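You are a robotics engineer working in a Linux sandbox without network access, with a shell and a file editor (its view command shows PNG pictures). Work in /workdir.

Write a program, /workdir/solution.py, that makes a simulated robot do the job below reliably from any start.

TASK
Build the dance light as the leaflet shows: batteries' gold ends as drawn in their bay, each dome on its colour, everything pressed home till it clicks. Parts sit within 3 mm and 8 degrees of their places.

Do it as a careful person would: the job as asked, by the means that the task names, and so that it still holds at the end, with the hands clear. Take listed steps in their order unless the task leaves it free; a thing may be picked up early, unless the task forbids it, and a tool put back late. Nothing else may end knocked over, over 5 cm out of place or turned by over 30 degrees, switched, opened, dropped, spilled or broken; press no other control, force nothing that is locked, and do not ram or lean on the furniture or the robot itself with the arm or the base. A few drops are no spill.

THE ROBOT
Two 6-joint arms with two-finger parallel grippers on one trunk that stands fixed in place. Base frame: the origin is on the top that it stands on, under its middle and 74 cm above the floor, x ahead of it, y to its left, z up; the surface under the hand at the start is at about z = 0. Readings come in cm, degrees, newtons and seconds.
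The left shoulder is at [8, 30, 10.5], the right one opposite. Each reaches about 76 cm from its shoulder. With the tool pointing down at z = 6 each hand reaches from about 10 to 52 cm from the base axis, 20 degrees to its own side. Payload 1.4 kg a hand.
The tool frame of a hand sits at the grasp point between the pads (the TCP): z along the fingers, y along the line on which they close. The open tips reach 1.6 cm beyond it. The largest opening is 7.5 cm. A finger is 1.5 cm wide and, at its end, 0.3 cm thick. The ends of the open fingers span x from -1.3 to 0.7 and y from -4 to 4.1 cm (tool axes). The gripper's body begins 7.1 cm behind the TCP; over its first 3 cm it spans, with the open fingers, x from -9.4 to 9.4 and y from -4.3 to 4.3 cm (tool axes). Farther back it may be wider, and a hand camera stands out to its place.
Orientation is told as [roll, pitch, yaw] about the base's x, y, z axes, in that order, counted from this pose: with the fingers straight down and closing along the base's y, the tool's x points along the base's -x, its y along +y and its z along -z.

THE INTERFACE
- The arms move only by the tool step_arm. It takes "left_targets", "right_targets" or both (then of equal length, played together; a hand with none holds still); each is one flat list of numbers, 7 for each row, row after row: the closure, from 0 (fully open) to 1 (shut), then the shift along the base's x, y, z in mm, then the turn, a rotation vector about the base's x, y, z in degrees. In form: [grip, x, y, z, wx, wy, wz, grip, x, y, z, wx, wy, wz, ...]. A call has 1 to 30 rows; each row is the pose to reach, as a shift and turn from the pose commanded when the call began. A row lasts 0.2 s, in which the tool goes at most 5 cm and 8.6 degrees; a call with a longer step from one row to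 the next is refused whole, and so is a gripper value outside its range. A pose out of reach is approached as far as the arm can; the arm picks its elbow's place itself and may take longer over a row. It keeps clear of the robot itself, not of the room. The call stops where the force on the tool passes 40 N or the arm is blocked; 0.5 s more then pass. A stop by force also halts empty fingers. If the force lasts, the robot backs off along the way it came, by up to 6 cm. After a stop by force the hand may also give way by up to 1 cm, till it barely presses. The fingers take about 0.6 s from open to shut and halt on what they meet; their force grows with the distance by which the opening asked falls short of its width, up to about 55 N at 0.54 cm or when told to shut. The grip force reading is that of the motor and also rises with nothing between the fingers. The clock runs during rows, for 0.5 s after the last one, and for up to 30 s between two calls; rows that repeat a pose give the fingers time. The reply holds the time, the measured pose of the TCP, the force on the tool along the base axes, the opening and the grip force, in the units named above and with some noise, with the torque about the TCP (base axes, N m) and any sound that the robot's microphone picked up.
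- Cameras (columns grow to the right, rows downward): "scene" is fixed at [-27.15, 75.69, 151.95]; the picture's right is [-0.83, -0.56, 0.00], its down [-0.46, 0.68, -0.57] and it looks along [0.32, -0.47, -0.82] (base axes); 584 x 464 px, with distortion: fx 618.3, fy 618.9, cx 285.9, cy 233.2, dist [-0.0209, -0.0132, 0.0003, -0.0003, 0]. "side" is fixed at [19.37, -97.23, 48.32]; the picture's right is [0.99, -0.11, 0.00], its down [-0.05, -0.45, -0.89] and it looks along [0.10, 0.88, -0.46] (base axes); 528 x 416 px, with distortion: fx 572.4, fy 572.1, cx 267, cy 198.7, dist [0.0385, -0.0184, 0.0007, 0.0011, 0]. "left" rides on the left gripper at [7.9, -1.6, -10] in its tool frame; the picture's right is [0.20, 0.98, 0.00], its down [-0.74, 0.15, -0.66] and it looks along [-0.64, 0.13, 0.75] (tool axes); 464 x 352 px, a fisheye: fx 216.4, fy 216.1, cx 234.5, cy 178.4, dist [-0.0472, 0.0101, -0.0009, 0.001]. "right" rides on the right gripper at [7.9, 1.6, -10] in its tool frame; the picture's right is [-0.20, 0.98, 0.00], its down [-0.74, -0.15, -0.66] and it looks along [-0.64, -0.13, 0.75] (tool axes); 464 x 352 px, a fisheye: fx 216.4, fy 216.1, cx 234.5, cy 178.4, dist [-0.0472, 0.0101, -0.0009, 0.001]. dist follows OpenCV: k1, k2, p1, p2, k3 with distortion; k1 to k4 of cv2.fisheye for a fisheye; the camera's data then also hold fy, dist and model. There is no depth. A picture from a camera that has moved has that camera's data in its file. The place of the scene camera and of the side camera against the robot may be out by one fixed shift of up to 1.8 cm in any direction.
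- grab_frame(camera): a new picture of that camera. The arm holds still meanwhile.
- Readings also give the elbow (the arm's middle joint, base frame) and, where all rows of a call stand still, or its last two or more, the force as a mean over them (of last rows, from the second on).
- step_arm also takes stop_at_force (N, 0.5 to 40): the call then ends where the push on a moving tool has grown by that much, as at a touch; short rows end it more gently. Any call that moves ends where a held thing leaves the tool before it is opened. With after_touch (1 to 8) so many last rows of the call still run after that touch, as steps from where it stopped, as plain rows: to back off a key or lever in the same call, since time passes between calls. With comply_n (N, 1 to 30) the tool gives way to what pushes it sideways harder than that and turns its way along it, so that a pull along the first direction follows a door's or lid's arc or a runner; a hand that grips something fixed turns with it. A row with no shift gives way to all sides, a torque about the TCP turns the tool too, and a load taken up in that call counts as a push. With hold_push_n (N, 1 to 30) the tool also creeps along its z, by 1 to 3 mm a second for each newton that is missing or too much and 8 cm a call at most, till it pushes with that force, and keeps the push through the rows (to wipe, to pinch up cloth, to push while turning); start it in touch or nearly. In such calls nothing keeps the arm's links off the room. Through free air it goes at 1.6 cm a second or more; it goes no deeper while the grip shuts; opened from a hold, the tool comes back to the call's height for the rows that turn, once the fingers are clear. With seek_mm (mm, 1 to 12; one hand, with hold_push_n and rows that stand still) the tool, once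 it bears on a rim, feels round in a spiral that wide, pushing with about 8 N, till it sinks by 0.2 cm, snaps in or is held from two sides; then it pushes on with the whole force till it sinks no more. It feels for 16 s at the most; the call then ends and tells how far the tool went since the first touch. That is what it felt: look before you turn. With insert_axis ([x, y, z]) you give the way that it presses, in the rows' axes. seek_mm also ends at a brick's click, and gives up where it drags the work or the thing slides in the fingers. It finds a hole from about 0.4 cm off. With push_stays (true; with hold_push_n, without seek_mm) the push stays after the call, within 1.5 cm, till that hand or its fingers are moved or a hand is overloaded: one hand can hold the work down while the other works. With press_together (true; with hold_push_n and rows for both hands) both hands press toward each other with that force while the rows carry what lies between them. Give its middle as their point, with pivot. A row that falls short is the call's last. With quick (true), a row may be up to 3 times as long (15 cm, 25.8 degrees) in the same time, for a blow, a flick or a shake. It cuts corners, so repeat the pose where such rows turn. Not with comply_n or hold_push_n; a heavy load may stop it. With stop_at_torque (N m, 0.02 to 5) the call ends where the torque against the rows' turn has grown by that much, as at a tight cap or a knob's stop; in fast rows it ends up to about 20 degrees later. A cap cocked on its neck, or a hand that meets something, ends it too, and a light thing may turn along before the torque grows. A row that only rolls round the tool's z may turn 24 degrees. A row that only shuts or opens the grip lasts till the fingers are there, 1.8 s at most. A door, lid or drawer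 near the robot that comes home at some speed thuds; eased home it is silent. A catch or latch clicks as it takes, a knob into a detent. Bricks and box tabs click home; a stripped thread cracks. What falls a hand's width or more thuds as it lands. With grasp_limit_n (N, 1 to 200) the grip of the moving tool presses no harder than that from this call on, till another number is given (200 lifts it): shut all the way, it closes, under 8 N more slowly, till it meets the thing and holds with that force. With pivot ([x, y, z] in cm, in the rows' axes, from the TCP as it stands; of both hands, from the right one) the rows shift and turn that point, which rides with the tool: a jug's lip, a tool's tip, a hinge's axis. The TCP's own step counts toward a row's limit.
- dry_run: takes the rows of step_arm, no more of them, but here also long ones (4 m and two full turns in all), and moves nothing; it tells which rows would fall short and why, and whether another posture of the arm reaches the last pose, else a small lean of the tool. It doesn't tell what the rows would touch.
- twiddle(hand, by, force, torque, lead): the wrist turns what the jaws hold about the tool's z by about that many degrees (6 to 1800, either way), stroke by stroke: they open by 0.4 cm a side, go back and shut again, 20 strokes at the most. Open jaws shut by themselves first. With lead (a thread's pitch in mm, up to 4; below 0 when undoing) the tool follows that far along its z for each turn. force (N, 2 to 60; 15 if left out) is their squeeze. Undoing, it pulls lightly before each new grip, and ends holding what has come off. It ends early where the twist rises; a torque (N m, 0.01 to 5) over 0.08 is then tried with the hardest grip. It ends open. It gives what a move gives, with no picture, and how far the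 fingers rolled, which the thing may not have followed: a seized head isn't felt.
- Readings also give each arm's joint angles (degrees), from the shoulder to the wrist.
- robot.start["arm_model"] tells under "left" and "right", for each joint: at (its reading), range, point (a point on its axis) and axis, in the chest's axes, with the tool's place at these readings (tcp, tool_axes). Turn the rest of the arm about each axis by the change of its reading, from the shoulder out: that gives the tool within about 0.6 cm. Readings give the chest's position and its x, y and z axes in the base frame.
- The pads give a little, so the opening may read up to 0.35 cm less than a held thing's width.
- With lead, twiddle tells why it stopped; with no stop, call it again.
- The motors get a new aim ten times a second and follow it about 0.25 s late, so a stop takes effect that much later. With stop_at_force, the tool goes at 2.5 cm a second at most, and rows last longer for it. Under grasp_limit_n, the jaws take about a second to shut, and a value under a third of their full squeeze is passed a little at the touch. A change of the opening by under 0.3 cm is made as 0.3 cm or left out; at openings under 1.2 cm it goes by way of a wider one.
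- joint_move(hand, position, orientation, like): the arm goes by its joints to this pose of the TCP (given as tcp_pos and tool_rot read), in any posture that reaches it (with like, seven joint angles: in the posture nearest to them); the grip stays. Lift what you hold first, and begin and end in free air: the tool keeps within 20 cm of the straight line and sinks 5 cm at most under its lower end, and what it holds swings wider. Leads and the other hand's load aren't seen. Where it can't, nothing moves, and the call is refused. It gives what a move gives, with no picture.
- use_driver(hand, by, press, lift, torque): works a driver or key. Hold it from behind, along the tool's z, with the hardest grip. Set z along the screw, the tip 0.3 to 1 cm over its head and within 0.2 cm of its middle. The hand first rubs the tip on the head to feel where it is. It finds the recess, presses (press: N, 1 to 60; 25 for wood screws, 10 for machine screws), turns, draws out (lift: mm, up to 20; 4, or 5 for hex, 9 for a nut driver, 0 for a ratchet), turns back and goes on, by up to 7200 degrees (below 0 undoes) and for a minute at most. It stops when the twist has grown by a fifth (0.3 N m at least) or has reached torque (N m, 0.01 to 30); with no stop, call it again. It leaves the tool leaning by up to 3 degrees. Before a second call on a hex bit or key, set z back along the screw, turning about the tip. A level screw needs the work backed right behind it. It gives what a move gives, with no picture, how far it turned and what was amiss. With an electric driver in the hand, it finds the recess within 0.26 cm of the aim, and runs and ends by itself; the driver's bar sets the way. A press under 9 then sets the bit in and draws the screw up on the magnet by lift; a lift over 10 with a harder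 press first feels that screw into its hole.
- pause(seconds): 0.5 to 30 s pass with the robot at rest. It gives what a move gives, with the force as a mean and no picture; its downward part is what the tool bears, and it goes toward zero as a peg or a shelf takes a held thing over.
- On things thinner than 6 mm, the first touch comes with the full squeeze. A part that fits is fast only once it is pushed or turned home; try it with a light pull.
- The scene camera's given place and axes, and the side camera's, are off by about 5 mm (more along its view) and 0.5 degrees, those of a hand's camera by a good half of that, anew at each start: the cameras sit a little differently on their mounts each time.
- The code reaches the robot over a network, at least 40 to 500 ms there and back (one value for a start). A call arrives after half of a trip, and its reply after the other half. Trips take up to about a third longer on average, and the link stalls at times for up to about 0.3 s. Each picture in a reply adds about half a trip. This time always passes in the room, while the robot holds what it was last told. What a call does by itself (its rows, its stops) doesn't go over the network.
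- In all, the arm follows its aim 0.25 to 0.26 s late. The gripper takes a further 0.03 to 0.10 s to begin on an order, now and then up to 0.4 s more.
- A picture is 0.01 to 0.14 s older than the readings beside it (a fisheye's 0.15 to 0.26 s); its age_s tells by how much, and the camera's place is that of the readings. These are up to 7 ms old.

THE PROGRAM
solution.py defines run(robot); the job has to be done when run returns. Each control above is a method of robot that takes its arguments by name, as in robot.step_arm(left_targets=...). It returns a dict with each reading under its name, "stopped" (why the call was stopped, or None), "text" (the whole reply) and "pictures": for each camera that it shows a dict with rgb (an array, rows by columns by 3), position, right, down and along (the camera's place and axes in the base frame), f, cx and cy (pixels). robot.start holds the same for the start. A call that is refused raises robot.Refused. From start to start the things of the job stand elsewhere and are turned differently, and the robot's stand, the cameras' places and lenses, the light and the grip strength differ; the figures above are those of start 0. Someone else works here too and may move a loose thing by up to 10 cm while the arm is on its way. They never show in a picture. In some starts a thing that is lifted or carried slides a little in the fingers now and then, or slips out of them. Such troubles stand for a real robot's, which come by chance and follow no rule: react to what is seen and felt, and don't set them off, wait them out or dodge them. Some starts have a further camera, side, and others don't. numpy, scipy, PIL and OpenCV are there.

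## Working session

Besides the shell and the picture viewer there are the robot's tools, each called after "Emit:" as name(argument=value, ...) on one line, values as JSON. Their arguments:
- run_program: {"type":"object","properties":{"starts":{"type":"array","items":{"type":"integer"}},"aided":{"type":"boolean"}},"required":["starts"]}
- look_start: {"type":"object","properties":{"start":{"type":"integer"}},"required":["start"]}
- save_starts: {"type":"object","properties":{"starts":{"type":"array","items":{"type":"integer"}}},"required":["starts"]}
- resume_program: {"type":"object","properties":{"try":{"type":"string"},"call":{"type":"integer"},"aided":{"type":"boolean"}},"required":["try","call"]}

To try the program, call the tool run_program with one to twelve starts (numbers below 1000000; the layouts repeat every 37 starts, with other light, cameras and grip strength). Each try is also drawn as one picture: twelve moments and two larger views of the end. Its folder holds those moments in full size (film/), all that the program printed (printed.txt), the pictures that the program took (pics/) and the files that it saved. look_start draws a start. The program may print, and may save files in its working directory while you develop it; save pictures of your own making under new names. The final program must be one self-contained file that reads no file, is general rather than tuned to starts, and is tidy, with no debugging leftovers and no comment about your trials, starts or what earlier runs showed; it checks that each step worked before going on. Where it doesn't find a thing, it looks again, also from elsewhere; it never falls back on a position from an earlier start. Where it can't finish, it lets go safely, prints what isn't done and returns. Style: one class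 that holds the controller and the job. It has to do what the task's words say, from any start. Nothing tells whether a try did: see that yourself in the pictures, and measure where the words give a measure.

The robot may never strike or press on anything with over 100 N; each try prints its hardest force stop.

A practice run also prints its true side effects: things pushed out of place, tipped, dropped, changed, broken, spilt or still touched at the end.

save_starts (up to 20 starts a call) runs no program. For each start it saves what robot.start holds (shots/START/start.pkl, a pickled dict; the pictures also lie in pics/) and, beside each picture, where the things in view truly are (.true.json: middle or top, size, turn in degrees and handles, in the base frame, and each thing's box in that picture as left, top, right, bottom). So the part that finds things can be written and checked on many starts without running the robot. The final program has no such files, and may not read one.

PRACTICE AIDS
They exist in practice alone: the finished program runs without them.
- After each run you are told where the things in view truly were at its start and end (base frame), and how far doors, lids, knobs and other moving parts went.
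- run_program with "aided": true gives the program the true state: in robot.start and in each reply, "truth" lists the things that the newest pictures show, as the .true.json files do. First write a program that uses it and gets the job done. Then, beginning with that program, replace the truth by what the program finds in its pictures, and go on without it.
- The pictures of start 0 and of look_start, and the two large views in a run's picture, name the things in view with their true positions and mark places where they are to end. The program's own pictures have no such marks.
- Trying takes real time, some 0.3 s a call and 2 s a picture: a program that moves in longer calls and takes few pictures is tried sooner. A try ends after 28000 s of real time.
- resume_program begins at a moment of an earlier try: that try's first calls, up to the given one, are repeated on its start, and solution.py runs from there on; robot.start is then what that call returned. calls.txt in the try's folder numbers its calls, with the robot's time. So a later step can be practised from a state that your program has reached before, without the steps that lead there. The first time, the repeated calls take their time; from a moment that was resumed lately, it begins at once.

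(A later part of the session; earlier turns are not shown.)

```bash
cd /workdir && cat src/a_geometry.py src/b_shapes.py
```

```text
"""Builds the dance light: batteries, cover, bulbs, domes, knob, spindle and mirror ball.

Lengths are in cm, angles in degrees, poses are 4 x 4 matrices in the robot's base frame.
The pose of a part has its z along the part's axis, pointing up once the part is built in.
"""
import re
from functools import lru_cache
from types import SimpleNamespace as Record

import cv2
import numpy as np
from scipy.ndimage import gaussian_filter1d
from scipy.optimize import least_squares
from scipy.spatial.transform import Rotation

# ---------------------------------------------------------------- poses

X, Y, Z = np.eye(3)


def turn(axis, degrees):
    """Poses turned about the x (0), y (1) or z (2) axis."""
    angle = np.radians(degrees)
    pose = np.zeros(np.shape(angle) + (4, 4))
    i, j = (axis + 1) % 3, (axis + 2) % 3
    pose[..., axis, axis] = pose[..., 3, 3] = 1
    pose[..., i, i] = pose[..., j, j] = np.cos(angle)
    pose[..., j, i] = np.sin(angle)
    pose[..., i, j] = -np.sin(angle)
    return pose


def shift(*vector):
    """Poses shifted by an array of vectors, or by x, y and z."""
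    vector = np.asarray(vector[0], float) if len(vector) == 1 else np.stack(np.broadcast_arrays(*vector), -1)
    pose = np.tile(np.eye(4), vector.shape[:-1] + (1, 1))
    pose[..., :3, 3] = vector
    return pose


def twist(six):
    """The pose given by a shift and a rotation vector."""
    pose = shift(six[:3])
    pose[:3, :3] = cv2.Rodrigues(np.radians(np.asarray(six[3:6], float)))[0]
    return pose


def untwist(pose):
    """Shift and rotation vector of poses."""
    return np.concatenate([pose[..., :3, 3], Rotation.from_matrix(pose[..., :3, :3]).as_rotvec(degrees=True)], -1)


def invert(pose):
    result = np.zeros_like(pose)
    result[..., :3, :3] = np.swapaxes(pose[..., :3, :3], -1, -2)
    result[..., :3, 3] = -np.einsum('...ji,...j->...i', pose[..., :3, :3], pose[..., :3, 3])
    result[..., 3, 3] = 1
    return result


def apply(pose, points):
    """Points (n x 3) carried by a pose, or by each of several poses."""
    points = np.asarray(points, float)
    if pose.ndim == 2:
        return points @ pose[:3, :3].T + pose[:3, 3]
    return points @ np.swapaxes(pose[..., :3, :3], -1, -2) + pose[..., None, :3, 3]


def unit(vector):
    return vector / (np.linalg.norm(vector, axis=-1, keepdims=True) + 1e-12)


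def norm(vector):
    return np.linalg.norm(vector, axis=-1)


def angle_between(a, b):
    return np.degrees(np.arccos(np.clip((unit(a) * unit(b)).sum(-1), -1, 1)))


def heading(vector):
    return np.degrees(np.arctan2(vector[..., 1], vector[..., 0]))


def wrap(degrees):
    return (degrees + 180) % 360 - 180


def frame(origin, z, near_x=None):
    """The pose at origin with the given z axis, its x axis as near to near_x as may be."""
    z = unit(np.asarray(z, float))
    if near_x is None:
        near_x = X if abs(z[2]) > 0.7 else Z
    y = unit(np.cross(z, near_x))
    pose = shift(origin)
    pose[:3, :3] = np.c_[np.cross(y, z), y, z]
    return pose


def between(start, end, shares):
    """Poses on the straight way from start to end."""
    shares = np.asarray(shares, float)[:, None]
    poses = shift(start[:3, 3] + shares * (end[:3, 3] - start[:3, 3]))
    spin = Rotation.from_matrix(end[:3, :3] @ start[:3, :3].T).as_rotvec()
    poses[:, :3, :3] = Rotation.from_rotvec(shares * spin).as_matrix() @ start[:3, :3]
    return poses


def combinations(*values):
    return [grid.ravel() for grid in np.meshgrid(*values, indexing='ij')]


def circle(radius, height, count):
    angle = np.linspace(0, 2 * np.pi, count, endpoint=False)
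    return np.c_[radius * np.cos(angle), radius * np.sin(angle), np.full(count, height)]


# ---------------------------------------------------------------- the arms

LIMITS = np.array([[-148, 173], [-88, 118], [2, 175], [-88, 88], [2, 178], [-118, 118]], float)
SHOULDER, REACH = np.array([6, 30, 10.5]), 63  # the left one; the right one lies opposite
UPPER_ARM, FOREARM, WRIST, TCP = 26.4, (24.5, 6.0), 7.4, (4.4, 16.63)
FRICTION = np.array([0.22, 0.55, 0.6, 0.5, 0.42, 0.4])  # how far a joint trails its command
BACKLASH = np.array([0.15, 0.035, 0.0, 0.0, 0.06, 0.04])  # how far a link trails its motor
STIFFNESS = np.array([80, 80, 80, 10, 10, 10])  # N m per radian
MOST_WIND_UP = 19
LINK_MASSES = (1.5, 1.0, 0.45, 0.35, 0.7)
PARKED = np.array([-15, -15, 70, 70, 90, 0], float)
DOWN = np.diag([-1.0, 1, -1, 1])


def links(side, q):
    """The frames of the six joints and of the tool; side is 1 for the left arm and -1 for the right."""
    q = np.asarray(q, float)
    frames = [shift(SHOULDER * [1, side, 1]) @ turn(2, -side * q[..., 0])]
    for step in (shift(2, 0, 0) @ turn(1, q[..., 1]),
                 shift(0, 0, UPPER_ARM) @ turn(1, q[..., 2] - 90),
                 shift(FOREARM[0], 0, FOREARM[1]) @ turn(1, q[..., 3]),
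                 shift(WRIST, 0, 0) @ turn(2, side * (q[..., 4] - 90)),
                 turn(0, -side * q[..., 5]),
                 shift(TCP[1], 0, -TCP[0]) @ turn(1, 90)):
        frames.append(frames[-1] @ step)
    return frames


def joint_axes(side, frames):
    """Points on the joints' axes and their directions."""
    columns = ((2, -side), (1, 1), (1, 1), (1, 1), (2, side), (0, -side))
    return (np.stack([f[..., :3, 3] for f in frames[:6]], -2),
            np.stack([sign * f[..., :3, k] for f, (k, sign) in zip(frames, columns)], -2))


def solve_joints(side, tool):
    """Joint angles that bring the tool to the given poses; nan where the arm is too short."""
    wrist = (tool @ [-TCP[0], 0, -TCP[1], 1])[..., :3] - SHOULDER * [1, side, 1]
    azimuth = heading(wrist)
    hand = turn(2, -azimuth) @ tool @ turn(1, -90)
    pitch = np.arctan2(-hand[..., 2, 0], hand[..., 0, 0])
    out = np.hypot(wrist[..., 0], wrist[..., 1]) - 2 - WRIST * np.cos(pitch)
    up = wrist[..., 2] + WRIST * np.sin(pitch)
    a, b, d = UPPER_ARM, np.hypot(*FOREARM), np.hypot(out, up)
    with np.errstate(invalid='ignore'):
        shoulder = np.degrees(np.arctan2(out, up) - np.arccos((a * a + d * d - b * b) / (2 * a * d)))
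        elbow = 180 + np.degrees(np.arctan2(FOREARM[1], FOREARM[0]) - np.arccos((a * a + b * b - d * d) / (2 * a * b)))
    return np.stack([-side * azimuth, shoulder, elbow, wrap(np.degrees(pitch) - shoulder - elbow + 90),
                     90 + side * np.degrees(np.arcsin(np.clip(hand[..., 1, 0], -1, 1))),
                     -side * np.degrees(np.arctan2(-hand[..., 1, 2], hand[..., 1, 1]))], -1)


def droop(side, q):
    """How far the arm's own weight turns each link beyond its motor."""
    frames = links(side, q)
    points, axes = joint_axes(side, frames)
    centres = [(points[..., k, :] + points[..., k + 1, :]) / 2 for k in (1, 2, 3)]
    centres += [points[..., 4, :], (frames[6] @ [-TCP[0], 0, -10, 1])[..., :3]]
    torque = np.zeros(np.shape(q))
    for k, (centre, mass) in enumerate(zip(centres, LINK_MASSES)):
        moment = (np.cross((centre[..., None, :] - points) / 100, -9.81 * mass * Z) * axes).sum(-1)
        torque[..., :k + 2] += moment[..., :k + 2]
    return 0.07 * torque + np.array([0, 0, 0, 0.12, 0.15, 0]) * np.tanh(torque / 0.1)


def wind_up(side, q, point, force):
    """How far the joints' commands have to lie beyond a posture for the hand to bear down on a point."""
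    pivots, axes = joint_axes(side, links(side, q))
    return np.degrees(np.cross(axes, (point - pivots) / 100) @ (-force * Z) / STIFFNESS)


def joint_margin(q):
    """How far postures are from the joints' ends and from the stretched elbow; -99 if out of reach."""
    low, high = LIMITS.T + [[0, 0, 18, 0, 12, 0], [0, 0, -3, 0, -12, 0]]
    return np.nan_to_num(np.minimum(q - low, high - q).min(-1), nan=-99)


# ---------------------------------------------------------------- cameras

def project(view, points):
    """Pixels of points given in the base frame."""
    local = (np.asarray(points) - view.pose[:3, 3]) @ view.pose[:3, :3]
    radius = np.hypot(local[..., 0], local[..., 1]) + 1e-12
    angle = np.arctan2(radius, local[..., 2])
    scale = angle * np.polyval(view.lens, angle * angle) / radius
    return local[..., :2] * scale[..., None] * view.focal + view.centre


def rays(view, pixels):
    """Unit rays of pixels, in the base frame."""
    plane = (np.asarray(pixels, float) - view.centre) / view.focal
    radius = norm(plane) + 1e-12
    angle = radius
    for _ in range(6):
        angle = radius / np.polyval(view.lens, angle * angle)
    local = np.concatenate([plane * (np.sin(angle) / radius)[..., None], np.cos(angle)[..., None]], -1)
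    return local @ view.pose[:3, :3].T


def on_level(view, pixels, height):
    """Where the pixels' rays meet a level plane."""
    ray = rays(view, pixels)
    return view.pose[:3, 3] + ray * ((height - view.pose[2, 3]) / np.minimum(ray[..., 2], -1e-3))[..., None]


def sample(image, pixels):
    """The image's values at pixels that need not be whole."""
    pixels = np.asarray(pixels, np.float32)
    if not pixels.size:
        return np.zeros(pixels.shape[:-1] + image.shape[2:], image.dtype)
    grid = pixels.reshape(-1, pixels.shape[-2] if pixels.ndim > 2 else 1, 2)
    values = cv2.remap(image, grid, None, cv2.INTER_LINEAR, borderMode=cv2.BORDER_CONSTANT)
    return values.reshape(pixels.shape[:-1] + image.shape[2:])


def moved(view, pose):
    """The same picture with its camera put at another pose."""
    return Record(**{**vars(view), 'pose': pose})
# ---------------------------------------------------------------- shapes

def box(pose, half, corner=0.0, padding=0.0):
    """A solid block; with rounded upright corners it can be a cylinder, and with padding all round a ball."""
    return Record(pose=pose, half=np.asarray(half, float), corner=corner, padding=padding)


def cylinder(pose, radius, bottom, top):
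    return box(pose @ shift(0, 0, (bottom + top) / 2), (radius, radius, (top - bottom) / 2), radius)


def distance(solid, points):
    """How far points lie outside a solid."""
    local = np.abs((points - solid.pose[:3, 3]) @ solid.pose[:3, :3]) - solid.half
    x, y, z = local[..., 0] + solid.corner, local[..., 1] + solid.corner, local[..., 2]
    flat = np.hypot(np.maximum(x, 0), np.maximum(y, 0)) + np.minimum(np.maximum(x, y), 0) - solid.corner
    return np.hypot(np.maximum(flat, 0), np.maximum(z, 0)) + np.minimum(np.maximum(flat, z), 0) - solid.padding


def clearance(points, radii, solids, enough=3.0):
    """For each body, made of balls (bodies x balls x 3), the gap to the solids, as far as it is not enough anyway."""
    gap = np.full(len(points), enough)
    bunches = np.minimum(np.arange(0, len(radii), 8) + np.arange(8)[:, None], len(radii) - 1)
    points, radii = np.ascontiguousarray(points.T[:, bunches]), radii[bunches]
    low, high = (points - radii[..., None]).min(1), (points + radii[..., None]).max(1)
    lowest, highest = low.min((1, 2), initial=999) - enough, high.max((1, 2), initial=-999) + enough
    for solid in solids:
        middle, reach = solid.pose[:3, 3], np.abs(solid.pose[:3, :3]) @ solid.half + solid.padding
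        if np.all((lowest < middle + reach) & (highest > middle - reach)):
            apart = np.maximum(low - (middle + reach)[:, None, None], (middle - reach)[:, None, None] - high).max(0)
            bunch, body = np.nonzero(apart < gap)
            np.minimum.at(gap, body, (distance(solid, points[:, :, bunch, body].T) - radii.T[bunch]).min(1))
    return gap


def hidden(view, points, solids, margin=0.12):
    """Which points have a solid between them and the camera."""
    ray = unit(view.pose[:3, 3] - points)
    steps = points[:, None] + ray[:, None] * np.r_[0.3:3:0.3, 3:12:0.6][:, None]
    result = np.zeros(len(points), bool)
    for solid in solids:
        result |= distance(solid, steps).min(1) < margin
    return result


# A finger in the tool's axes: z, its two edges in x, its thickness, and how far its sloping edge bumps into things.
FINGER = np.array([[1.6, -0.45, 0.45, 0.3, -0.75], [1.0, -0.8, 0.5, 0.45, -1.0], [0.4, -1.15, 0.6, 0.6, -1.3],
                   [-0.3, -1.65, 0.65, 0.75, -2.0], [-1.0, -2.2, 0.7, 0.95, -2.7], [-1.6, -2.65, 0.7, 1.1, -3.3],
                   [-2.4, -3.3, 0.75, 1.3, -4.1], [-3.4, -4.2, 0.8, 1.7, -5.5], [-4.3, -5.0, 0.8, 2.0, -7.0],
                   [-5.2, -6.45, 0.8, 2.4, -9.4], [-7.0, -9.6, 0.8, 3.3, -9.6]])
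FINGER_TIP, PAD, OPENING = 1.6, 1.5, 7.5
TABLE = box(shift(0, 0, -50), (200, 200, 50))
UPPER_ARM_SOLID = box(shift(-1.3, 0, 13), (5.4, 3.7, 17), 3.5)
TRUNK = cylinder(shift(-1, 0, 0), 5.5, 0, 40)
ROBOT_FEET = [cylinder(shift(-1, 0, 0), 7, 0, 40)]
ROBOT_FEET += [foot for y in (30, -30) for foot in (box(shift(6, y, 0), (4.2, 10.8, 6.2)), cylinder(shift(6, y, 0), 6.1, 0, 14.3))]


def finger_points(width, sign):
    """The corners of a finger as it is seen."""
    return np.array([(x, sign * y, z) for z, low, high, thickness, _ in FINGER
                     for x in (low, high) for y in (width / 2, width / 2 + thickness)])


@lru_cache(99)
def hand_balls(side, width, stroke=0.0, spacing=9.0):
    """The gripper and its camera as balls (x, y, z, radius) in the tool's axes.

    The fingers shut by a stroke. On their sloping edges the balls are at most a spacing apart.
    """
    inner, finger = (width - stroke) / 2, []
    rows = [np.linspace(a, b, 1 + int(norm((b - a)[[0, 4]]) / spacing), endpoint=False) for a, b in zip(FINGER, FINGER[1:])]
    for z, _, _, thickness, edge in np.vstack(rows + [FINGER[-1]]):
        finger += [(edge, y, z) for y in np.linspace(inner, width / 2 + thickness, 2 + int((stroke / 2 + thickness) / spacing))]
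    for z, _, _, thickness, edge in FINGER:
        finger += [(x, width / 2 + thickness, z) for x in np.linspace(PAD / 2, edge, 1 + int(-edge / 1.9), endpoint=False)]
        finger.append((PAD / 2, inner, z))
    fingers = [(x, sign * y, z, np.interp(z, (-3, 0), (0.2, 0))) for sign in (1, -1) for x, y, z in finger]
    rack = [(x, y, -8.7, 1.6) for x in (-8.2, -5.5, -2.8, -0.3) for y in (-2.8, 0, 2.8)]
    motor = [(-TCP[0], 0, z, 3.1) for z in (-12, -15, -18, -21)]
    camera = [(8.4, -1.7 * side, -10.5, 2.1), (5, -1.0 * side, -11.7, 1.2), (2, -0.5 * side, -11.7, 1.2)]
    return np.vstack([fingers, rack, motor, camera])


def arm_solids(side, q):
    frames = links(side, q)
    return [box(frames[6] @ shift(0, 0, -10), (10.5, 7, 12)), box(frames[2] @ shift(14, 0, 4), (18, 4, 6)),
            box(frames[1] @ UPPER_ARM_SOLID.pose, UPPER_ARM_SOLID.half, UPPER_ARM_SOLID.corner)]


def arm_balls(side, q):
    """The forearm and the wrist as balls: their middles for each posture, and their radii."""
    frames = links(side, q)
    forearm = apply(frames[2], [(x, 0, FOREARM[1]) for x in (4, 9, 14, 19, FOREARM[0])])
    wrist = apply(frames[4], [(0, 0, 0), (0, 0, 3.5), (0, 0, 7)])
    return np.concatenate([forearm, wrist], -2), np.full(8, 3.5)


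# ---------------------------------------------------------------- the kit

HUES = {'red': (345, 8), 'orange': (12, 32), 'yellow': (38, 62), 'green': (105, 152), 'blue': (205, 240),
        'purple': (262, 300)}
TOP, HUB, DISC_RADIUS = 4.0, np.array([2.8, 0, 4.0]), 1.9
SOCKETS = HUB + circle(5.2, 0, 6)
SHAFT, BAY = np.array([10.3, -5.6, TOP]), np.array([-8.15, 0, 0.8])
BATTERY_SEATS = (2.53, -2.53)
MAT = 0.8
KIT_SIZE = np.array([12, 7.5, TOP])


def kit_solids(kit):
    """The bare base, with its open bay."""
    walls = [((3.35, 0), (8.65, 7.5)), ((-11.55, 0), (0.45, 7.5)), ((-8.2, 6.45), (3, 1.05)), ((-8.2, -6.45), (3, 1.05))]
    solids = [box(kit @ shift(*middle, TOP / 2), (*half, TOP / 2)) for middle, half in walls]
    solids += [cylinder(kit @ shift(socket), 1.08, 0, 0.6) for socket in SOCKETS]
    return solids + [cylinder(kit @ shift(HUB), 1.15, 0, 1.2), cylinder(kit @ shift(SHAFT), 0.3, 0, 1.0)]


def arc(radius, middle, tall, first, last, count):
    angle = np.radians(np.linspace(first, last, count))
    return list(zip(radius * np.cos(angle), middle + tall * np.sin(angle)))


# What is known of each kind of part:
#   pieces  the profiles (radius, height) of its convex pieces
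#   blocks  the cylinders (radius, bottom, top) that enclose it
#   coat    how it looks at some heights; None stands for its own colour
#   least   how well it has to fit the pictures to count as found
#   middle  the height of its middle, width its thickness there
#   stands  its own heights when it is found upright, below zero if on its head
#   foot    the height at which it may be stood on the table, if at all
#   grip    where to hold it: the width there, the heights, and the hand's least and most lean
#   nose    the height of the end that has to find the hole
#   clear   how high over its seat it is clear of the base, rim how high it stays if it misses its hole
#   catch   how far off it still finds its hole
KINDS = {
    'battery': Record(pieces=[[(1.3, -2.5), (1.3, 2.2)], [(0.35, 2.2), (0.35, 2.5)]], blocks=[(1.3, -2.5, 2.5)],
                      coat=[('gold', 1.2), ('gold', 1.7), ('grey', -0.4), ('grey', -1.6)], least=0.4,
                      middle=0.0, width=2.6, stands=[2.5], foot=None, grip=(2.6, (0,), 60, 120),
                      nose=0, clear=3.2, rim=1.2, catch=0.25),
    'cover': Record(coat=[('grey', 0.3)], least=0.42, middle=0.3, width=1.2, stands=[], foot=None,
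                    grip=(1.2, (1.1,), 0, 40), nose=0, clear=0.4, rim=0.4, catch=0.2),
    'bulb': Record(pieces=[[(0.7, 0)] + arc(0.7, 1.2, 0.7, 0, 90, 6), [(0.27, -0.6), (0.27, 0)]],
                   blocks=[(0.3, -0.6, 0), (0.7, 0, 1.8)], coat=[('white', 0.35), ('white', 0.9), ('white', 1.4)], least=0.42,
                   middle=0.9, width=1.4, stands=[0.75], foot=0.6, grip=(1.4, (0.95, 1.1), 0, 110),
                   nose=-0.6, clear=0.65, rim=0.5, catch=0.12),
    'dome': Record(pieces=[[(1.4, 0)] + arc(1.4, 2.1, 1.3, 0, 90, 7)], blocks=[(1.4, 0, 2.7), (1.05, 2.7, 3.4)],
                   coat=[(None, 0.8), (None, 1.7), (None, 2.6)], least=0.5,
                   middle=1.6, width=2.8, stands=[0, -3.4], foot=0, grip=(2.8, (1.6,), 0, 110),
                   nose=0, clear=2.6, rim=0.6, catch=0.14),
    'knob': Record(pieces=[[(1.0, 0), (1.0, 1.8)], [(1.0, 0)], [(1.0, 1.8)]], blocks=[(1.0, 0, 1.8)],
                   coat=[('white', 0.6), ('white', 1.3)], least=0.56,
                   middle=0.9, width=2.0, stands=[0, -1.8], foot=0, grip=(2.0, (1.1,), 0, 110),
                   nose=0, clear=1.0, rim=0.95, catch=0.12),
    'spindle': Record(pieces=[[(0.6, 0.3), (0.6, 5.1)], [(0.9, 0), (0.9, 0.3)], [(0.38, 5.1), (0.38, 6.35)],
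                              [(0.38, -1.2), (0.38, 0)]], blocks=[(0.95, -1.2, 6.35)], coat=[], least=0.4,
                      middle=2.6, width=1.2, stands=[1.2], foot=None, grip=(1.2, (2.0, 3.0), 0, 110),
                      nose=-1.2, clear=1.2, rim=1.2, catch=0.1),
    'ball': Record(pieces=[arc(3.97, 0, 3.97, -90, 90, 19), [(0.95, 3.8), (0.95, 5.85)], [(0.9, -4.25), (0.9, -3.8)],
                           [(0.95, 5.85)], [(0.9, -4.25)], [(0.42, -4.25)]],
                   blocks=[(1.0, -4.25, 5.9)], coat=[], least=0.36,
                   middle=0.0, width=7.9, stands=[4.53, 4.25], foot=4.25, grip=(1.95, (5.0, 5.25), 0, 105),
                   nose=-4.25, clear=1.3, rim=1.2, catch=0.12),
}
BALL_LYING = 3.78  # the height of its middle where the ball lies on its globe
NIP, NIP_WIDTH = 1.25, 7.2  # the globe is too big for the fingers, but their tips can nip it short of its middle
WANTED = {'battery': 2, 'bulb': 6}
PLATE, FIN = np.array([3.2, 5.7, 0.15]), np.array([0.5, 1.8, 0.75])


def alike(parts, sort):
    """The parts of the same kind and colour."""
    return [part for part in parts if (part.kind, part.colour) == (sort.kind, sort.colour)]


def part_solids(kind, pose):
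    if kind == 'cover':
        return [box(pose @ shift(0, 0, PLATE[2]), PLATE), box(pose @ shift(0, 0, 2 * PLATE[2] + FIN[2]), FIN)]
    globe = [box(pose, (0, 0, 0), 0, KINDS[kind].width / 2)] * (kind == 'ball')
    return globe + [cylinder(pose, *block) for block in KINDS[kind].blocks]


@lru_cache(None)
def pieces(kind, count=28):
    """Points on each convex piece of a part, in its own axes."""
    if kind == 'cover':
        corners = np.stack(combinations(*[(-1, 1)] * 3), 1)
        return [(corners + Z)[corners[:, 2] > 0] * PLATE, (corners + Z) * FIN + 2 * PLATE * Z]
    return [np.vstack([circle(*point, count) for point in profile]) for profile in KINDS[kind].pieces]


def skin(kind, count):
    """Points all over a part, in its own axes."""
    if kind == 'cover':
        return np.stack(combinations(PLATE[0] * np.linspace(-1, 1, 3), PLATE[1] * np.linspace(-1, 1, 5), [0]), 1)
    return np.vstack(pieces(kind, count))


@lru_cache(None)
def grips(kind):
    """The ways to hold a part: the tool's poses in the part's axes and their merit.

    Only the first grip is firm enough to press the part home. The others serve to get it out of an awkward place.
    """
    def grip(holds, merit, heights, width, room, firm=False, play=(-0.42, 0.12)):
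        return Record(holds=holds, merit=merit + np.zeros(len(holds)), heights=heights + np.zeros(len(holds)), firm=firm,
                      width=width, opening=min(width + room, OPENING), play=play)

    def across(lean, depth, height):
        return turn(2, 90 * (kind == 'cover')) @ shift(0, 0, height) @ turn(1, lean) @ DOWN @ shift(0, 0, depth - FINGER_TIP)
    width, heights, least, most = KINDS[kind].grip
    leans = np.arange(-120, 121, 5 if kind in ('bulb', 'dome') else 10)
    lean, depth, height = combinations(leans[(abs(leans) >= least) & (abs(leans) <= most)], (0.3, 0.45, 0.7), heights)
    holds, merit = across(lean, depth, height), 6 * (depth - 0.3) - 3 * (height - heights[0]) * (kind != 'spindle')
    if kind == 'ball':
        room = norm(apply(holds, hand_balls(1, width)[:, :3])).min(1) - KINDS[kind].width / 2
        merit += 12 * np.minimum(room - 0.25, 0) - 99 * (room < -0.1)
    found = [grip(holds, merit, height, width, 2.6 if kind in ('ball', 'cover') else 1.4, firm=True)]
    found[0].leans = lean
    if kind == 'ball':
        lean, roll = combinations(np.arange(0, 181, 15), np.arange(0, 360, 20))
        holds = turn(1, lean) @ turn(2, roll) @ DOWN @ shift(0, 0, -FINGER_TIP - NIP)
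        holds = holds[distance(part_solids(kind, np.eye(4))[1], apply(holds, hand_balls(1, OPENING)[:, :3])).min(1) > 1]
        found.append(grip(holds, -6, 0, NIP_WIDTH, 1, play=(-1.3, 0.28)))
    elif kind != 'cover':
        lean, depth = combinations(np.arange(-165, 181, 15), (0.15, 0.35))
        found.append(grip(across(lean, depth, KINDS[kind].middle), 6 * depth - 6, KINDS[kind].middle, width, 0.7))
    if kind in ('battery', 'bulb', 'dome', 'knob'):  # end to end, for a part that lies along something
        low, high = np.sort(skin(kind, 8)[:, 2])[[0, -1]]
        holds = shift(0, 0, (low + high) / 2) @ turn(0, [90, -90]) @ shift(0, 0, 0.28 * width - FINGER_TIP)
        found.append(grip(holds, -5, (low + high) / 2, high - low, 0.9))
    return found


def resting_poses(kind, step, tips=(0,)):
    """The ways in which a part stands and lies on a level plane, with its middle over the origin, or is tipped there."""
    if kind == 'cover':
        return turn(2, np.arange(0, 180, step / 2))
    tilt, height = {'ball': (119, BALL_LYING), 'spindle': (93.5, 0.75)}.get(kind, (90, KINDS[kind].width / 2))
    yaw, tip = combinations(np.arange(0, 360, step), tips)
    height += abs(tip) / 150 * (kind != 'ball')
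    lying = turn(2, yaw) @ shift(0, 0, height) @ turn(1, tilt + tip) @ shift(0, 0, -KINDS[kind].middle)
    stands = np.array(KINDS[kind].stands)
    return np.concatenate([shift(0, 0, abs(stands)) @ turn(1, 180 * (stands < 0)), lying])


def spins(kind, step=12):
    """The turns about its axis that leave a part as it was."""
    return turn(2, np.arange(0, 360, 180 if kind == 'cover' else step))


def middle_of(kind, pose):
    return apply(pose, KINDS[kind].middle * Z)


def nearest_twin(kind, pose, other):
    """The pose, turned about its axis as far as the part allows, to be most like the other."""
    if kind == 'cover':
        return max(pose @ spins(kind), key=lambda twin: twin[:3, 0] @ other[:3, 0])
    return frame(pose[:3, 3], pose[:3, 2], other[:3, 0])
```

```bash
cd /workdir && cat src/d_partvision.py
```

```text
# ---------------------------------------------------------------- seeing the parts

TINTS = np.array([[0.58, 1.0, 0.6], [0.58, -1.0, 0.6], [0.58, 0, -1.2]], np.float32)


def looks(view):
    """For each thing that a pixel may show, the pixels that look like it."""
    if not hasattr(view, 'looks'):
        rgb = balanced(view) + 1
        grey = (view.free > 0) & (np.ptp(rgb, axis=2) < 0.15 * rgb.max(2)) & (rgb.max(2) > 60)
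        cast = np.median(rgb[grey], 0) if grey.any() else np.full(3, 100)
        rgb /= cast * np.clip(1, *np.array([0.9, 1.4]) * rgb[view.free > 0].mean() / cast.mean())
        hue, saturation, value = np.moveaxis(cv2.cvtColor(rgb, cv2.COLOR_RGB2HSV), -1, 0)
        around = cv2.morphologyEx(value, cv2.MORPH_OPEN, np.ones((25, 25), np.uint8))
        contrast = np.abs(value - cv2.GaussianBlur(value, (0, 0), 2)) / (value + 0.3)

        def tinted(low, high, least, most):
            return (hue > low) & (hue < high) & (saturation > least) & (saturation < most)
        masks = dict(colour_masks(view, 0.38), mat=tinted(150, 198, 0.16, 0.55), tub=tinted(198, 230, 0.16, 0.55),
                     wood=tinted(15, 55, 0.22, 0.6) & (value > 0.8), gold=tinted(25, 58, 0.45, 1),
                     table=(saturation < 0.1) & (value > 0.5), paper=(saturation < 0.2) & (value > 1.15),
                     grey=saturation < 0.2, white=(saturation < 0.33) & (value > np.clip(1.3 * around, 0.9, 1.15)),
                     pale=np.clip(2.5 * (value - np.maximum(around, 0.75) - 0.15), 0, 1) * (saturation < 0.33),
                     glitter=np.clip(20 * contrast - 0.3, 0, 1) * (saturation < 0.5), edge=norm(edge_field(view) / 10000))
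        view.looks = {name: np.uint8(mask * 255.0) for name, mask in masks.items()}
    return view.looks


def look_at(view, name, pixels):
    """From 0 to 1: how much the pixels have the named look."""
    return sample(looks(view)[name], pixels) * np.float32(1 / 255)


def edge_field(view):
    """For each pixel the doubled direction of its edge, as a vector that grows to length one with the contrast."""
    if not hasattr(view, 'edges'):
        tints = cv2.GaussianBlur(view.rgb.astype(np.float32), (0, 0), 1.0) @ TINTS
        across, down = cv2.Sobel(tints, -1, 1, 0, ksize=1), cv2.Sobel(tints, -1, 0, 1, ksize=1)
        xx, yy, xy = (across * across).sum(2), (down * down).sum(2), (across * down).sum(2)
        view.grain = np.percentile((xx + yy)[view.free > 0], 35)
        field = np.dstack([xx - yy, 2 * xy]) / (xx + yy + 5 * view.grain + 30)[..., None]
        view.edges = np.round(field * 10000).astype(np.int16)
    return view.edges


def edge_match(view, pixels, normals):
    """From -1 to 1: how well the picture's edges run along an outline."""
    field = sample(edge_field(view), pixels) / 10000
    x, y = normals[..., 0], normals[..., 1]
    return field[..., 0] * (x * x - y * y) + field[..., 1] * 2 * x * y


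def outline(view, kind, pose, spacing=0.16):
    """A part's outline in a picture: points in the part's axes, their pixels, and the outward normals there."""
    eye = frame(view.pose[:3, 3], pose[:3, 3] - view.pose[:3, 3])
    to_eye = invert(eye) @ pose
    hulls = []
    for piece in pieces(kind):
        local = apply(to_eye, piece)
        flat = (local[:, :2] / local[:, 2:] * to_eye[2, 3]).astype(np.float32)
        order = cv2.convexHull(flat, returnPoints=False)[:, 0]
        order = np.r_[order, order[0]]
        hulls.append((piece[order], flat[order]))
    points, tangents, counts, lens = [], [], [], apply(invert(pose), view.pose[:3, 3])
    for index, (corners, flat) in enumerate(hulls):
        run = np.r_[0, np.cumsum(norm(np.diff(flat, axis=0)) + 1e-6)]
        marks = np.linspace(0, run[-1], int(np.clip(run[-1] / spacing, 8, 70 if kind == 'ball' else 110)), endpoint=False) + 0.03
        side = np.minimum(np.searchsorted(run, marks) - 1, len(run) - 2)
        share = ((marks - run[side]) / np.diff(run)[side])[:, None]
        spots, keep = flat[side] + share * np.diff(flat, axis=0)[side], np.ones(len(marks), bool)
        for other, (solid, rim) in enumerate(hulls if kind != 'cover' else ()):
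            if not np.ptp(corners[:, 2]):  # a flat end that faces the camera shows against the part itself too
                keep &= (lens - corners[0])[2] * np.sign(corners[0, 2] - KINDS[kind].middle) > 4
            elif other != index and np.ptp(solid[:, 2]):
                along = unit(np.diff(rim, axis=0))
                away = spots[:, None] - rim[:-1]
                keep &= (away[..., 0] * along[:, 1] - away[..., 1] * along[:, 0]).max(1) > 0.06
        step = np.diff(corners, axis=0)[side]
        counts.append(len(marks))
        points.append((corners[side] + share * step)[keep])
        tangents.append(unit(step)[keep])
    bright = (np.arange(sum(map(len, points))) < len(points[0])) & (kind == 'bulb')
    points, tangents = np.vstack(points), np.vstack(tangents)
    if kind == 'bulb' and lens[2] < 0:  # its underside is dark metal, so the white ends at the near rim
        mirror = np.eye(3) - 2 * np.outer(*[unit(lens * [1, 1, 0])] * 2)
        under = bright & (points[:, 2] < 1e-6)
        points[under], tangents[under] = points[under] @ mirror, tangents[under] @ mirror
    pixels = project(view, apply(pose, points))
    normals = unit(project(view, apply(pose, points + 0.01 * tangents)) - pixels)[:, ::-1] * [1, -1]
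    seen = is_free(view, pixels)
    bright &= view.plain and eye[2, 2] < -0.5
    return Record(points=points[seen], pixels=pixels[seen], normals=normals[seen], bright=bright[seen],
                  share=seen.mean(), length=counts[0] * seen.mean())


def matches(views, kind, pose, shifts):
    """How well a part explains the edges in the pictures, at each of some small shifts from a pose."""
    total, weight = np.zeros(len(shifts)), 0.05
    for view in views:
        rim = outline(view, kind, pose)
        if len(rim.points):
            middle = middle_of(kind, pose)
            pixels = rim.pixels + (project(view, middle + shifts) - project(view, middle))[:, None]
            fit = edge_match(view, pixels, rim.normals)
            if rim.bright.any():
                inner, outer = (sample(view.rgb, pixels + k * rim.normals)[..., 0] + 15.0 for k in (-1.3, 1.3))
                fit = np.where(rim.bright, np.minimum(fit, np.tanh(4 * np.log(inner / outer))), fit)
            total += rim.share * (fit - 0.3).sum(1) / rim.length
            weight += rim.share
    return 0.3 * weight / (weight + 0.1) + total / weight


def match(views, kind, pose):
    return matches(views, kind, pose, np.zeros((1, 3)))[0]


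def scan(views, part, poses, reach, step, normal=Z, caution=0.04):
    """The poses, each shifted across the normal by up to reach to where it fits best; the best first."""
    steps = step * np.arange(-(reach // step), reach // step + 1)
    shifts = apply(frame(np.zeros(3), normal), np.stack(combinations(steps, steps, [0]), 1))
    found = []
    for pose in poses:
        fit = matches(views, part.kind, pose, shifts) - caution * norm(shifts) / reach
        pose = shift(shifts[fit.argmax()]) @ pose
        found.append((fit.max() + looks_right(views, part, pose), pose))
    return [pose for _, pose in sorted(found, key=lambda item: -item[0])]


def colour_steps(view, rim, reach):
    """Where across an outline the colour changes most, and by how much against the picture's grain."""
    steps = np.arange(-reach - 1, reach + 1.01, 0.25)
    line = rim.pixels[:, None] + steps[:, None] * rim.normals[:, None]
    sideways = rim.normals[:, None, ::-1] * [1, -1]
    profile = sum(sample(view.rgb, line + k * sideways).astype(np.float32) for k in (-1, 0, 1)) @ TINTS / 3
    change = gaussian_filter1d(profile, 3, axis=1, order=1, mode='nearest')
    change = 8 * norm(change) * ~(rim.bright[:, None] & (change[..., 0] > 0))
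    edge_field(view)
    change /= np.sqrt(view.grain + 6)
    favour = np.log(change + 0.1) - 0.35 * (steps / reach) ** 2
    peaks = (change[:, 4:-4] >= change[:, 3:-5]) & (change[:, 4:-4] >= change[:, 5:-3])
    peak = np.where(peaks, favour[:, 4:-4], -9).argmax(1) + 4
    before, top, after = (change[np.arange(len(peak)), peak + k] for k in (-1, 0, 1))
    offsets = steps[peak] + 0.25 * np.clip((before - after) / (2 * (before - 2 * top + after) - 1e-9), -1, 1)
    return offsets, top * peaks.any(1)


def refine(views, kind, pose, axes, spread, reaches=(0.3, 0.15, 0.1)):
    """Fits a part's outline to the pictures. It may shift and turn along the given axes by about the given spread."""
    change, rest = np.zeros(6), invert(axes) @ pose
    for search in reaches:
        pose = axes @ twist(change) @ rest
        nudged = np.array([axes @ twist(change + 1e-3 * e) @ rest for e in np.eye(6)])
        normal, right = np.diag(1 / np.square(spread)), -change / np.square(spread)
        for view in views:
            rim = outline(view, kind, pose)
            if len(rim.points) < 6:
                continue
            reach = max(1.5, round(2 * search * view.focal[0] / norm(pose[:3, 3] - view.pose[:3, 3])) / 2)
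            offsets, strength = colour_steps(view, rim, reach)
            slope = 1e3 * ((project(view, apply(nudged, rim.points)) - rim.pixels) * rim.normals).sum(-1).T
            slope = np.c_[slope, np.ones(len(slope))]
            weight = np.clip(strength / 3 - 0.6, 0, 1) / np.where((kind == 'ball') & (norm(rim.points) < 4), 1.1, 0.6) ** 2
            leeway = np.r_[0.07, 0.07, 0.07, 0.3, 0.3, 0.3, 0.3]
            step = np.zeros(7)
            for _ in range(3):
                trust = weight / (1 + ((offsets - slope @ step) / (0.3 * reach)) ** 2)
                mine, pull = slope.T @ (slope * trust[:, None]), slope.T @ (trust * offsets)
                step = np.linalg.solve(mine + np.diag(1 / np.r_[0.3, 0.3, 0.3, 10, 10, 10, 0.3] ** 2), pull)
            soften = np.linalg.inv(np.eye(7) + mine * leeway ** 2)
            normal, right = normal + (soften @ mine)[:6, :6], right + (soften @ pull)[:6]
        change = change + np.linalg.solve(normal, right)
    return axes @ twist(change) @ rest


def swatch(views, pose, radius, height):
    """The mean colour of a band round a part."""
    total, weight = np.full(3, 1e-3), 1e-5
    for view in views:
        eye = apply(invert(pose), view.pose[:3, 3])
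        angle = np.radians(heading(eye) + np.array([-30, 0, 30]))
        pixels = project(view, apply(pose, np.c_[radius * np.cos(angle), radius * np.sin(angle), np.full(3, height)]))
        shares = is_free(view, pixels) * (1.01 - unit(eye)[2] ** 2)
        total, weight = total + shares @ sample(view.rgb, pixels), weight + shares.sum()
    return total / weight


def warmth(colour):
    return ((colour[0] + colour[1]) / 2 - colour[2]) / (colour.max() + 10)


def hole_below(views, pose):
    """Above zero if the lower end of the knob shows a dark hole and the upper end none."""
    total = 0
    for view in views:
        facing = unit(view.pose[:3, 3] - pose[:3, 3]) @ pose[:3, 2]
        face = np.vstack([circle(radius, 1.8 * (facing > 0), 8) for radius in (0.15, 0.7)])
        pixels = project(view, apply(pose, face))
        if is_free(view, pixels).all():
            middle, rim = sample(view.rgb, pixels).reshape(2, -1).mean(1) + 10
            total -= facing * (0.88 - middle / rim)
    return total


def looks_right(views, part, pose):
    """A mark, about zero if all is well, for how the part's colours and its two ends suit the pose."""
    wrong, count = 0, 1e-3
    for view in views:
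        across = KINDS[part.kind].width * unit(np.cross(pose[:3, 2], view.pose[:3, 3] - pose[:3, 3]))
        for look, height in KINDS[part.kind].coat:
            pixels = project(view, apply(pose, height * Z) + np.outer([-0.25, 0, 0.25], across))
            free = is_free(view, pixels)
            wrong, count = wrong + free @ (1 - look_at(view, look or part.colour, pixels)), count + free.sum()
    mark = -0.6 * wrong / count
    if part.kind == 'bulb':
        mark += 0.15 * np.tanh(12 * (warmth(swatch(views, pose, 0.6, 1.5)) - warmth(swatch(views, pose, 0.7, 0.5))))
    if part.kind == 'knob':
        mark += 0.15 * np.tanh(5 * hole_below(views, pose) - 10 * max(abs(warmth(swatch(views, pose, 1.0, 0.9))) - 0.06, 0))
    return mark


def merit_of(views, part, pose):
    return match(views, part.kind, pose) + looks_right(views, part, pose)


def globe_marks(view, centres):
    """How well the ball's globe suits a picture at each of the centres."""
    ring = apply(frame(np.zeros(3), centres[0] - view.pose[:3, 3]), circle(1, 0, 60))
    inner, rim, outer = (project(view, centres[:, None] + radius * ring) for radius in (3.3, 3.97, 4.6))
    marks = edge_match(view, rim, unit(outer - inner)) + (look_at(view, 'glitter', inner) - look_at(view, 'glitter', outer)) / 2
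    return (marks * is_free(view, rim)).mean(1)


def stub_marks(view, centre, ways):
    """How well the ball's stub suits a picture if it points each of the ways from the globe's centre."""
    eye = unit(view.pose[:3, 3] - centre)
    height, side = combinations((4.3, 4.7, 5.1, 5.5), (-0.95, -0.45, 0, 0.45, 0.95))
    offsets = height[:, None] * ways[:, None] + side[:, None] * unit(np.cross(ways, eye))[:, None]
    pixels = project(view, centre + offsets)
    beside = norm(np.cross(unit(centre + offsets - view.pose[:3, 3]), centre - view.pose[:3, 3])) > 4.1
    weight = np.where(beside, 1, 0.3 * (offsets @ eye > 0)) * is_free(view, pixels) * np.where(abs(side) > 0.9, 1, 0.5)
    marks = edge_match(view, pixels, unit(pixels[:, -1:] - pixels[:, -5:-4])) - 0.2
    return (weight * marks).mean(1) * norm(np.cross(ways, eye))


def end_marks(view, centre, ways):
    """How well the smooth end of the stub, or the dark hole of the socket, suits a picture if the stub points each way."""
    facing = ways @ unit(view.pose[:3, 3] - centre)
    across = unit(np.cross(ways, (0.6, 0.8, 0.01)))
    ring = circle(1, 0, 14)[:, :2] @ np.stack([across, np.cross(ways, across)], 1)
    ends = centre + ways * np.where(facing > 0, 5.85, -4.25)[:, None]
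    middle, face, rim = (project(view, ends[:, None] + radius * ring) for radius in (0.2, 0.65, 0.93))
    inner, outer = (sample(view.rgb, pixels).mean(2) + 15.0 for pixels in (middle, face))
    plain = 0.5 - 4 * np.abs(np.log(outer * np.roll(outer, 7, 1) / inner.mean(1)[:, None] ** 2)).mean(1)
    holed = 0.5 * np.tanh(2 * np.log(outer.min(1) / inner.max(1)))
    marks = edge_match(view, rim, unit(rim - middle)).mean(1) - 0.2 + np.where(facing > 0, np.maximum(plain, -0.5), holed)
    return 0.4 * np.maximum(marks, 0) * np.clip(3 * abs(facing) - 1, 0, 1) * is_free(view, rim).mean(1)


def locate_ball(views, place, levels, reach):
    """As locate, for the ball, which may rest at any tilt: first its globe, then its stub."""
    def find_globe(heights):
        centres = np.stack(combinations(*(place[:2, None] + reach * steps), np.unique(levels[:, None] + heights)), 1)
        marks = np.mean([globe_marks(view, centres) for view in views], 0)
        return centres[marks.argmax()], marks.max()
    steps, count, stands = np.arange(-1, 1.01, 0.1), np.arange(5000), KINDS['ball'].stands
    ways = (turn(2, 137.508 * count) @ turn(1, np.degrees(np.arccos(1 - 1.7 * count / len(count)))))[:, :3, 2]
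    centre, marks = find_globe([BALL_LYING, max(stands)])[0], 0
    for view in views:
        nudges = apply(frame(np.zeros(3), centre - view.pose[:3, 3]), np.stack(combinations(steps, steps, [0]), 1))
        seen = centre + nudges[(globe_marks(view, centre + nudges) - 0.1 * norm(nudges) ** 2).argmax()]
        marks = marks + stub_marks(view, seen, ways) + end_marks(view, seen, ways)
    way = ways[marks.argmax()]
    upright = angle_between(way, Z) < 10
    centre, fit = find_globe(stands if upright else [BALL_LYING])
    return frame(centre, Z if upright else way), fit, marks.max() - marks[angle_between(ways, way) > 25].max()


def locate(views, part, place, levels, reach, step, tips=(0,)):
    """Finds how a part rests on one of the levels near a place.

    Gives the pose, how well it fits, and by how much that is better than with the part turned quite otherwise.
    """
    kind, rivals = part.kind, []
    if kind == 'ball':
        return locate_ball(views, place, levels, reach)
    poses = (shift(*place[:2], levels)[:, None] @ resting_poses(kind, step, tips)).reshape(-1, 4, 4)
    for pose in scan(views, part, poses, reach, max(0.12, reach / 15)):
        if len(rivals) < 4 and all(angle_between(pose[:3, 2], other[:3, 2]) + 60 * abs(pose[2, 3] - other[2, 3]) > 40
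                                   for other in rivals):
            rivals.append(pose)
    poses = [refine(views, kind, pose, shift(middle_of(kind, pose)), [0.2, 0.2, 0.1, 0.5, 0.5, 10], (0.2, 0.15, 0.1))
             for pose in rivals]
    merits = np.array([merit_of(views, part, pose) for pose in poses])
    pose = poses[merits.argmax()]
    others = angle_between(np.array(poses)[:, :3, 2], pose[:3, 2]) > 50
    return pose, merits.max(), merits.max() - merits[others].max(initial=0)


def locate_closely(views, part, levels):
    """As locate, near where the part is thought to be; it may also lean on something."""
    kind, place = part.kind, middle_of(part.kind, part.pose)
    pose, fit, lead = locate(views, part, place, levels, 1.2, 15)
    if fit < KINDS[kind].least + 0.1:
        place = middle_of(kind, locate(views, part, place, levels, 2.6, 20)[0])
        pose, fit, lead = max((pose, fit, lead), locate(views, part, place, levels, 1.0, 15), key=lambda found: found[1])
    if kind == 'ball':
        pose = refine(views, kind, pose, shift(pose[:3, 3]), [0.2, 0.2, 0.06] + 3 * [0.5 if pose[2, 2] > 0.99 else 4])
        return pose, min(fit, match(views, kind, pose) + 0.2), lead
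    if kind == 'bulb' and len(levels) == 1 and fit > KINDS[kind].least:
        return pose, fit, lead
    if fit < 0.7 and kind in ('bulb', 'dome', 'battery'):
        pose, fit, lead = max((pose, fit, lead), locate(views, part, place, levels, 1.2, 20, (-24, 24)),
                              key=lambda found: found[1] - 0.06 * (found[0] is not pose))
    leaning = refine(views, kind, pose, shift(middle_of(kind, pose)), [0.3, 0.3, 0.3, 12, 12, 12], (0.3, 0.2, 0.15, 0.1))
    gain = merit_of(views, part, leaning) - fit
    return (leaning, fit + gain, lead) if gain > 0.06 else (pose, fit, lead)
```

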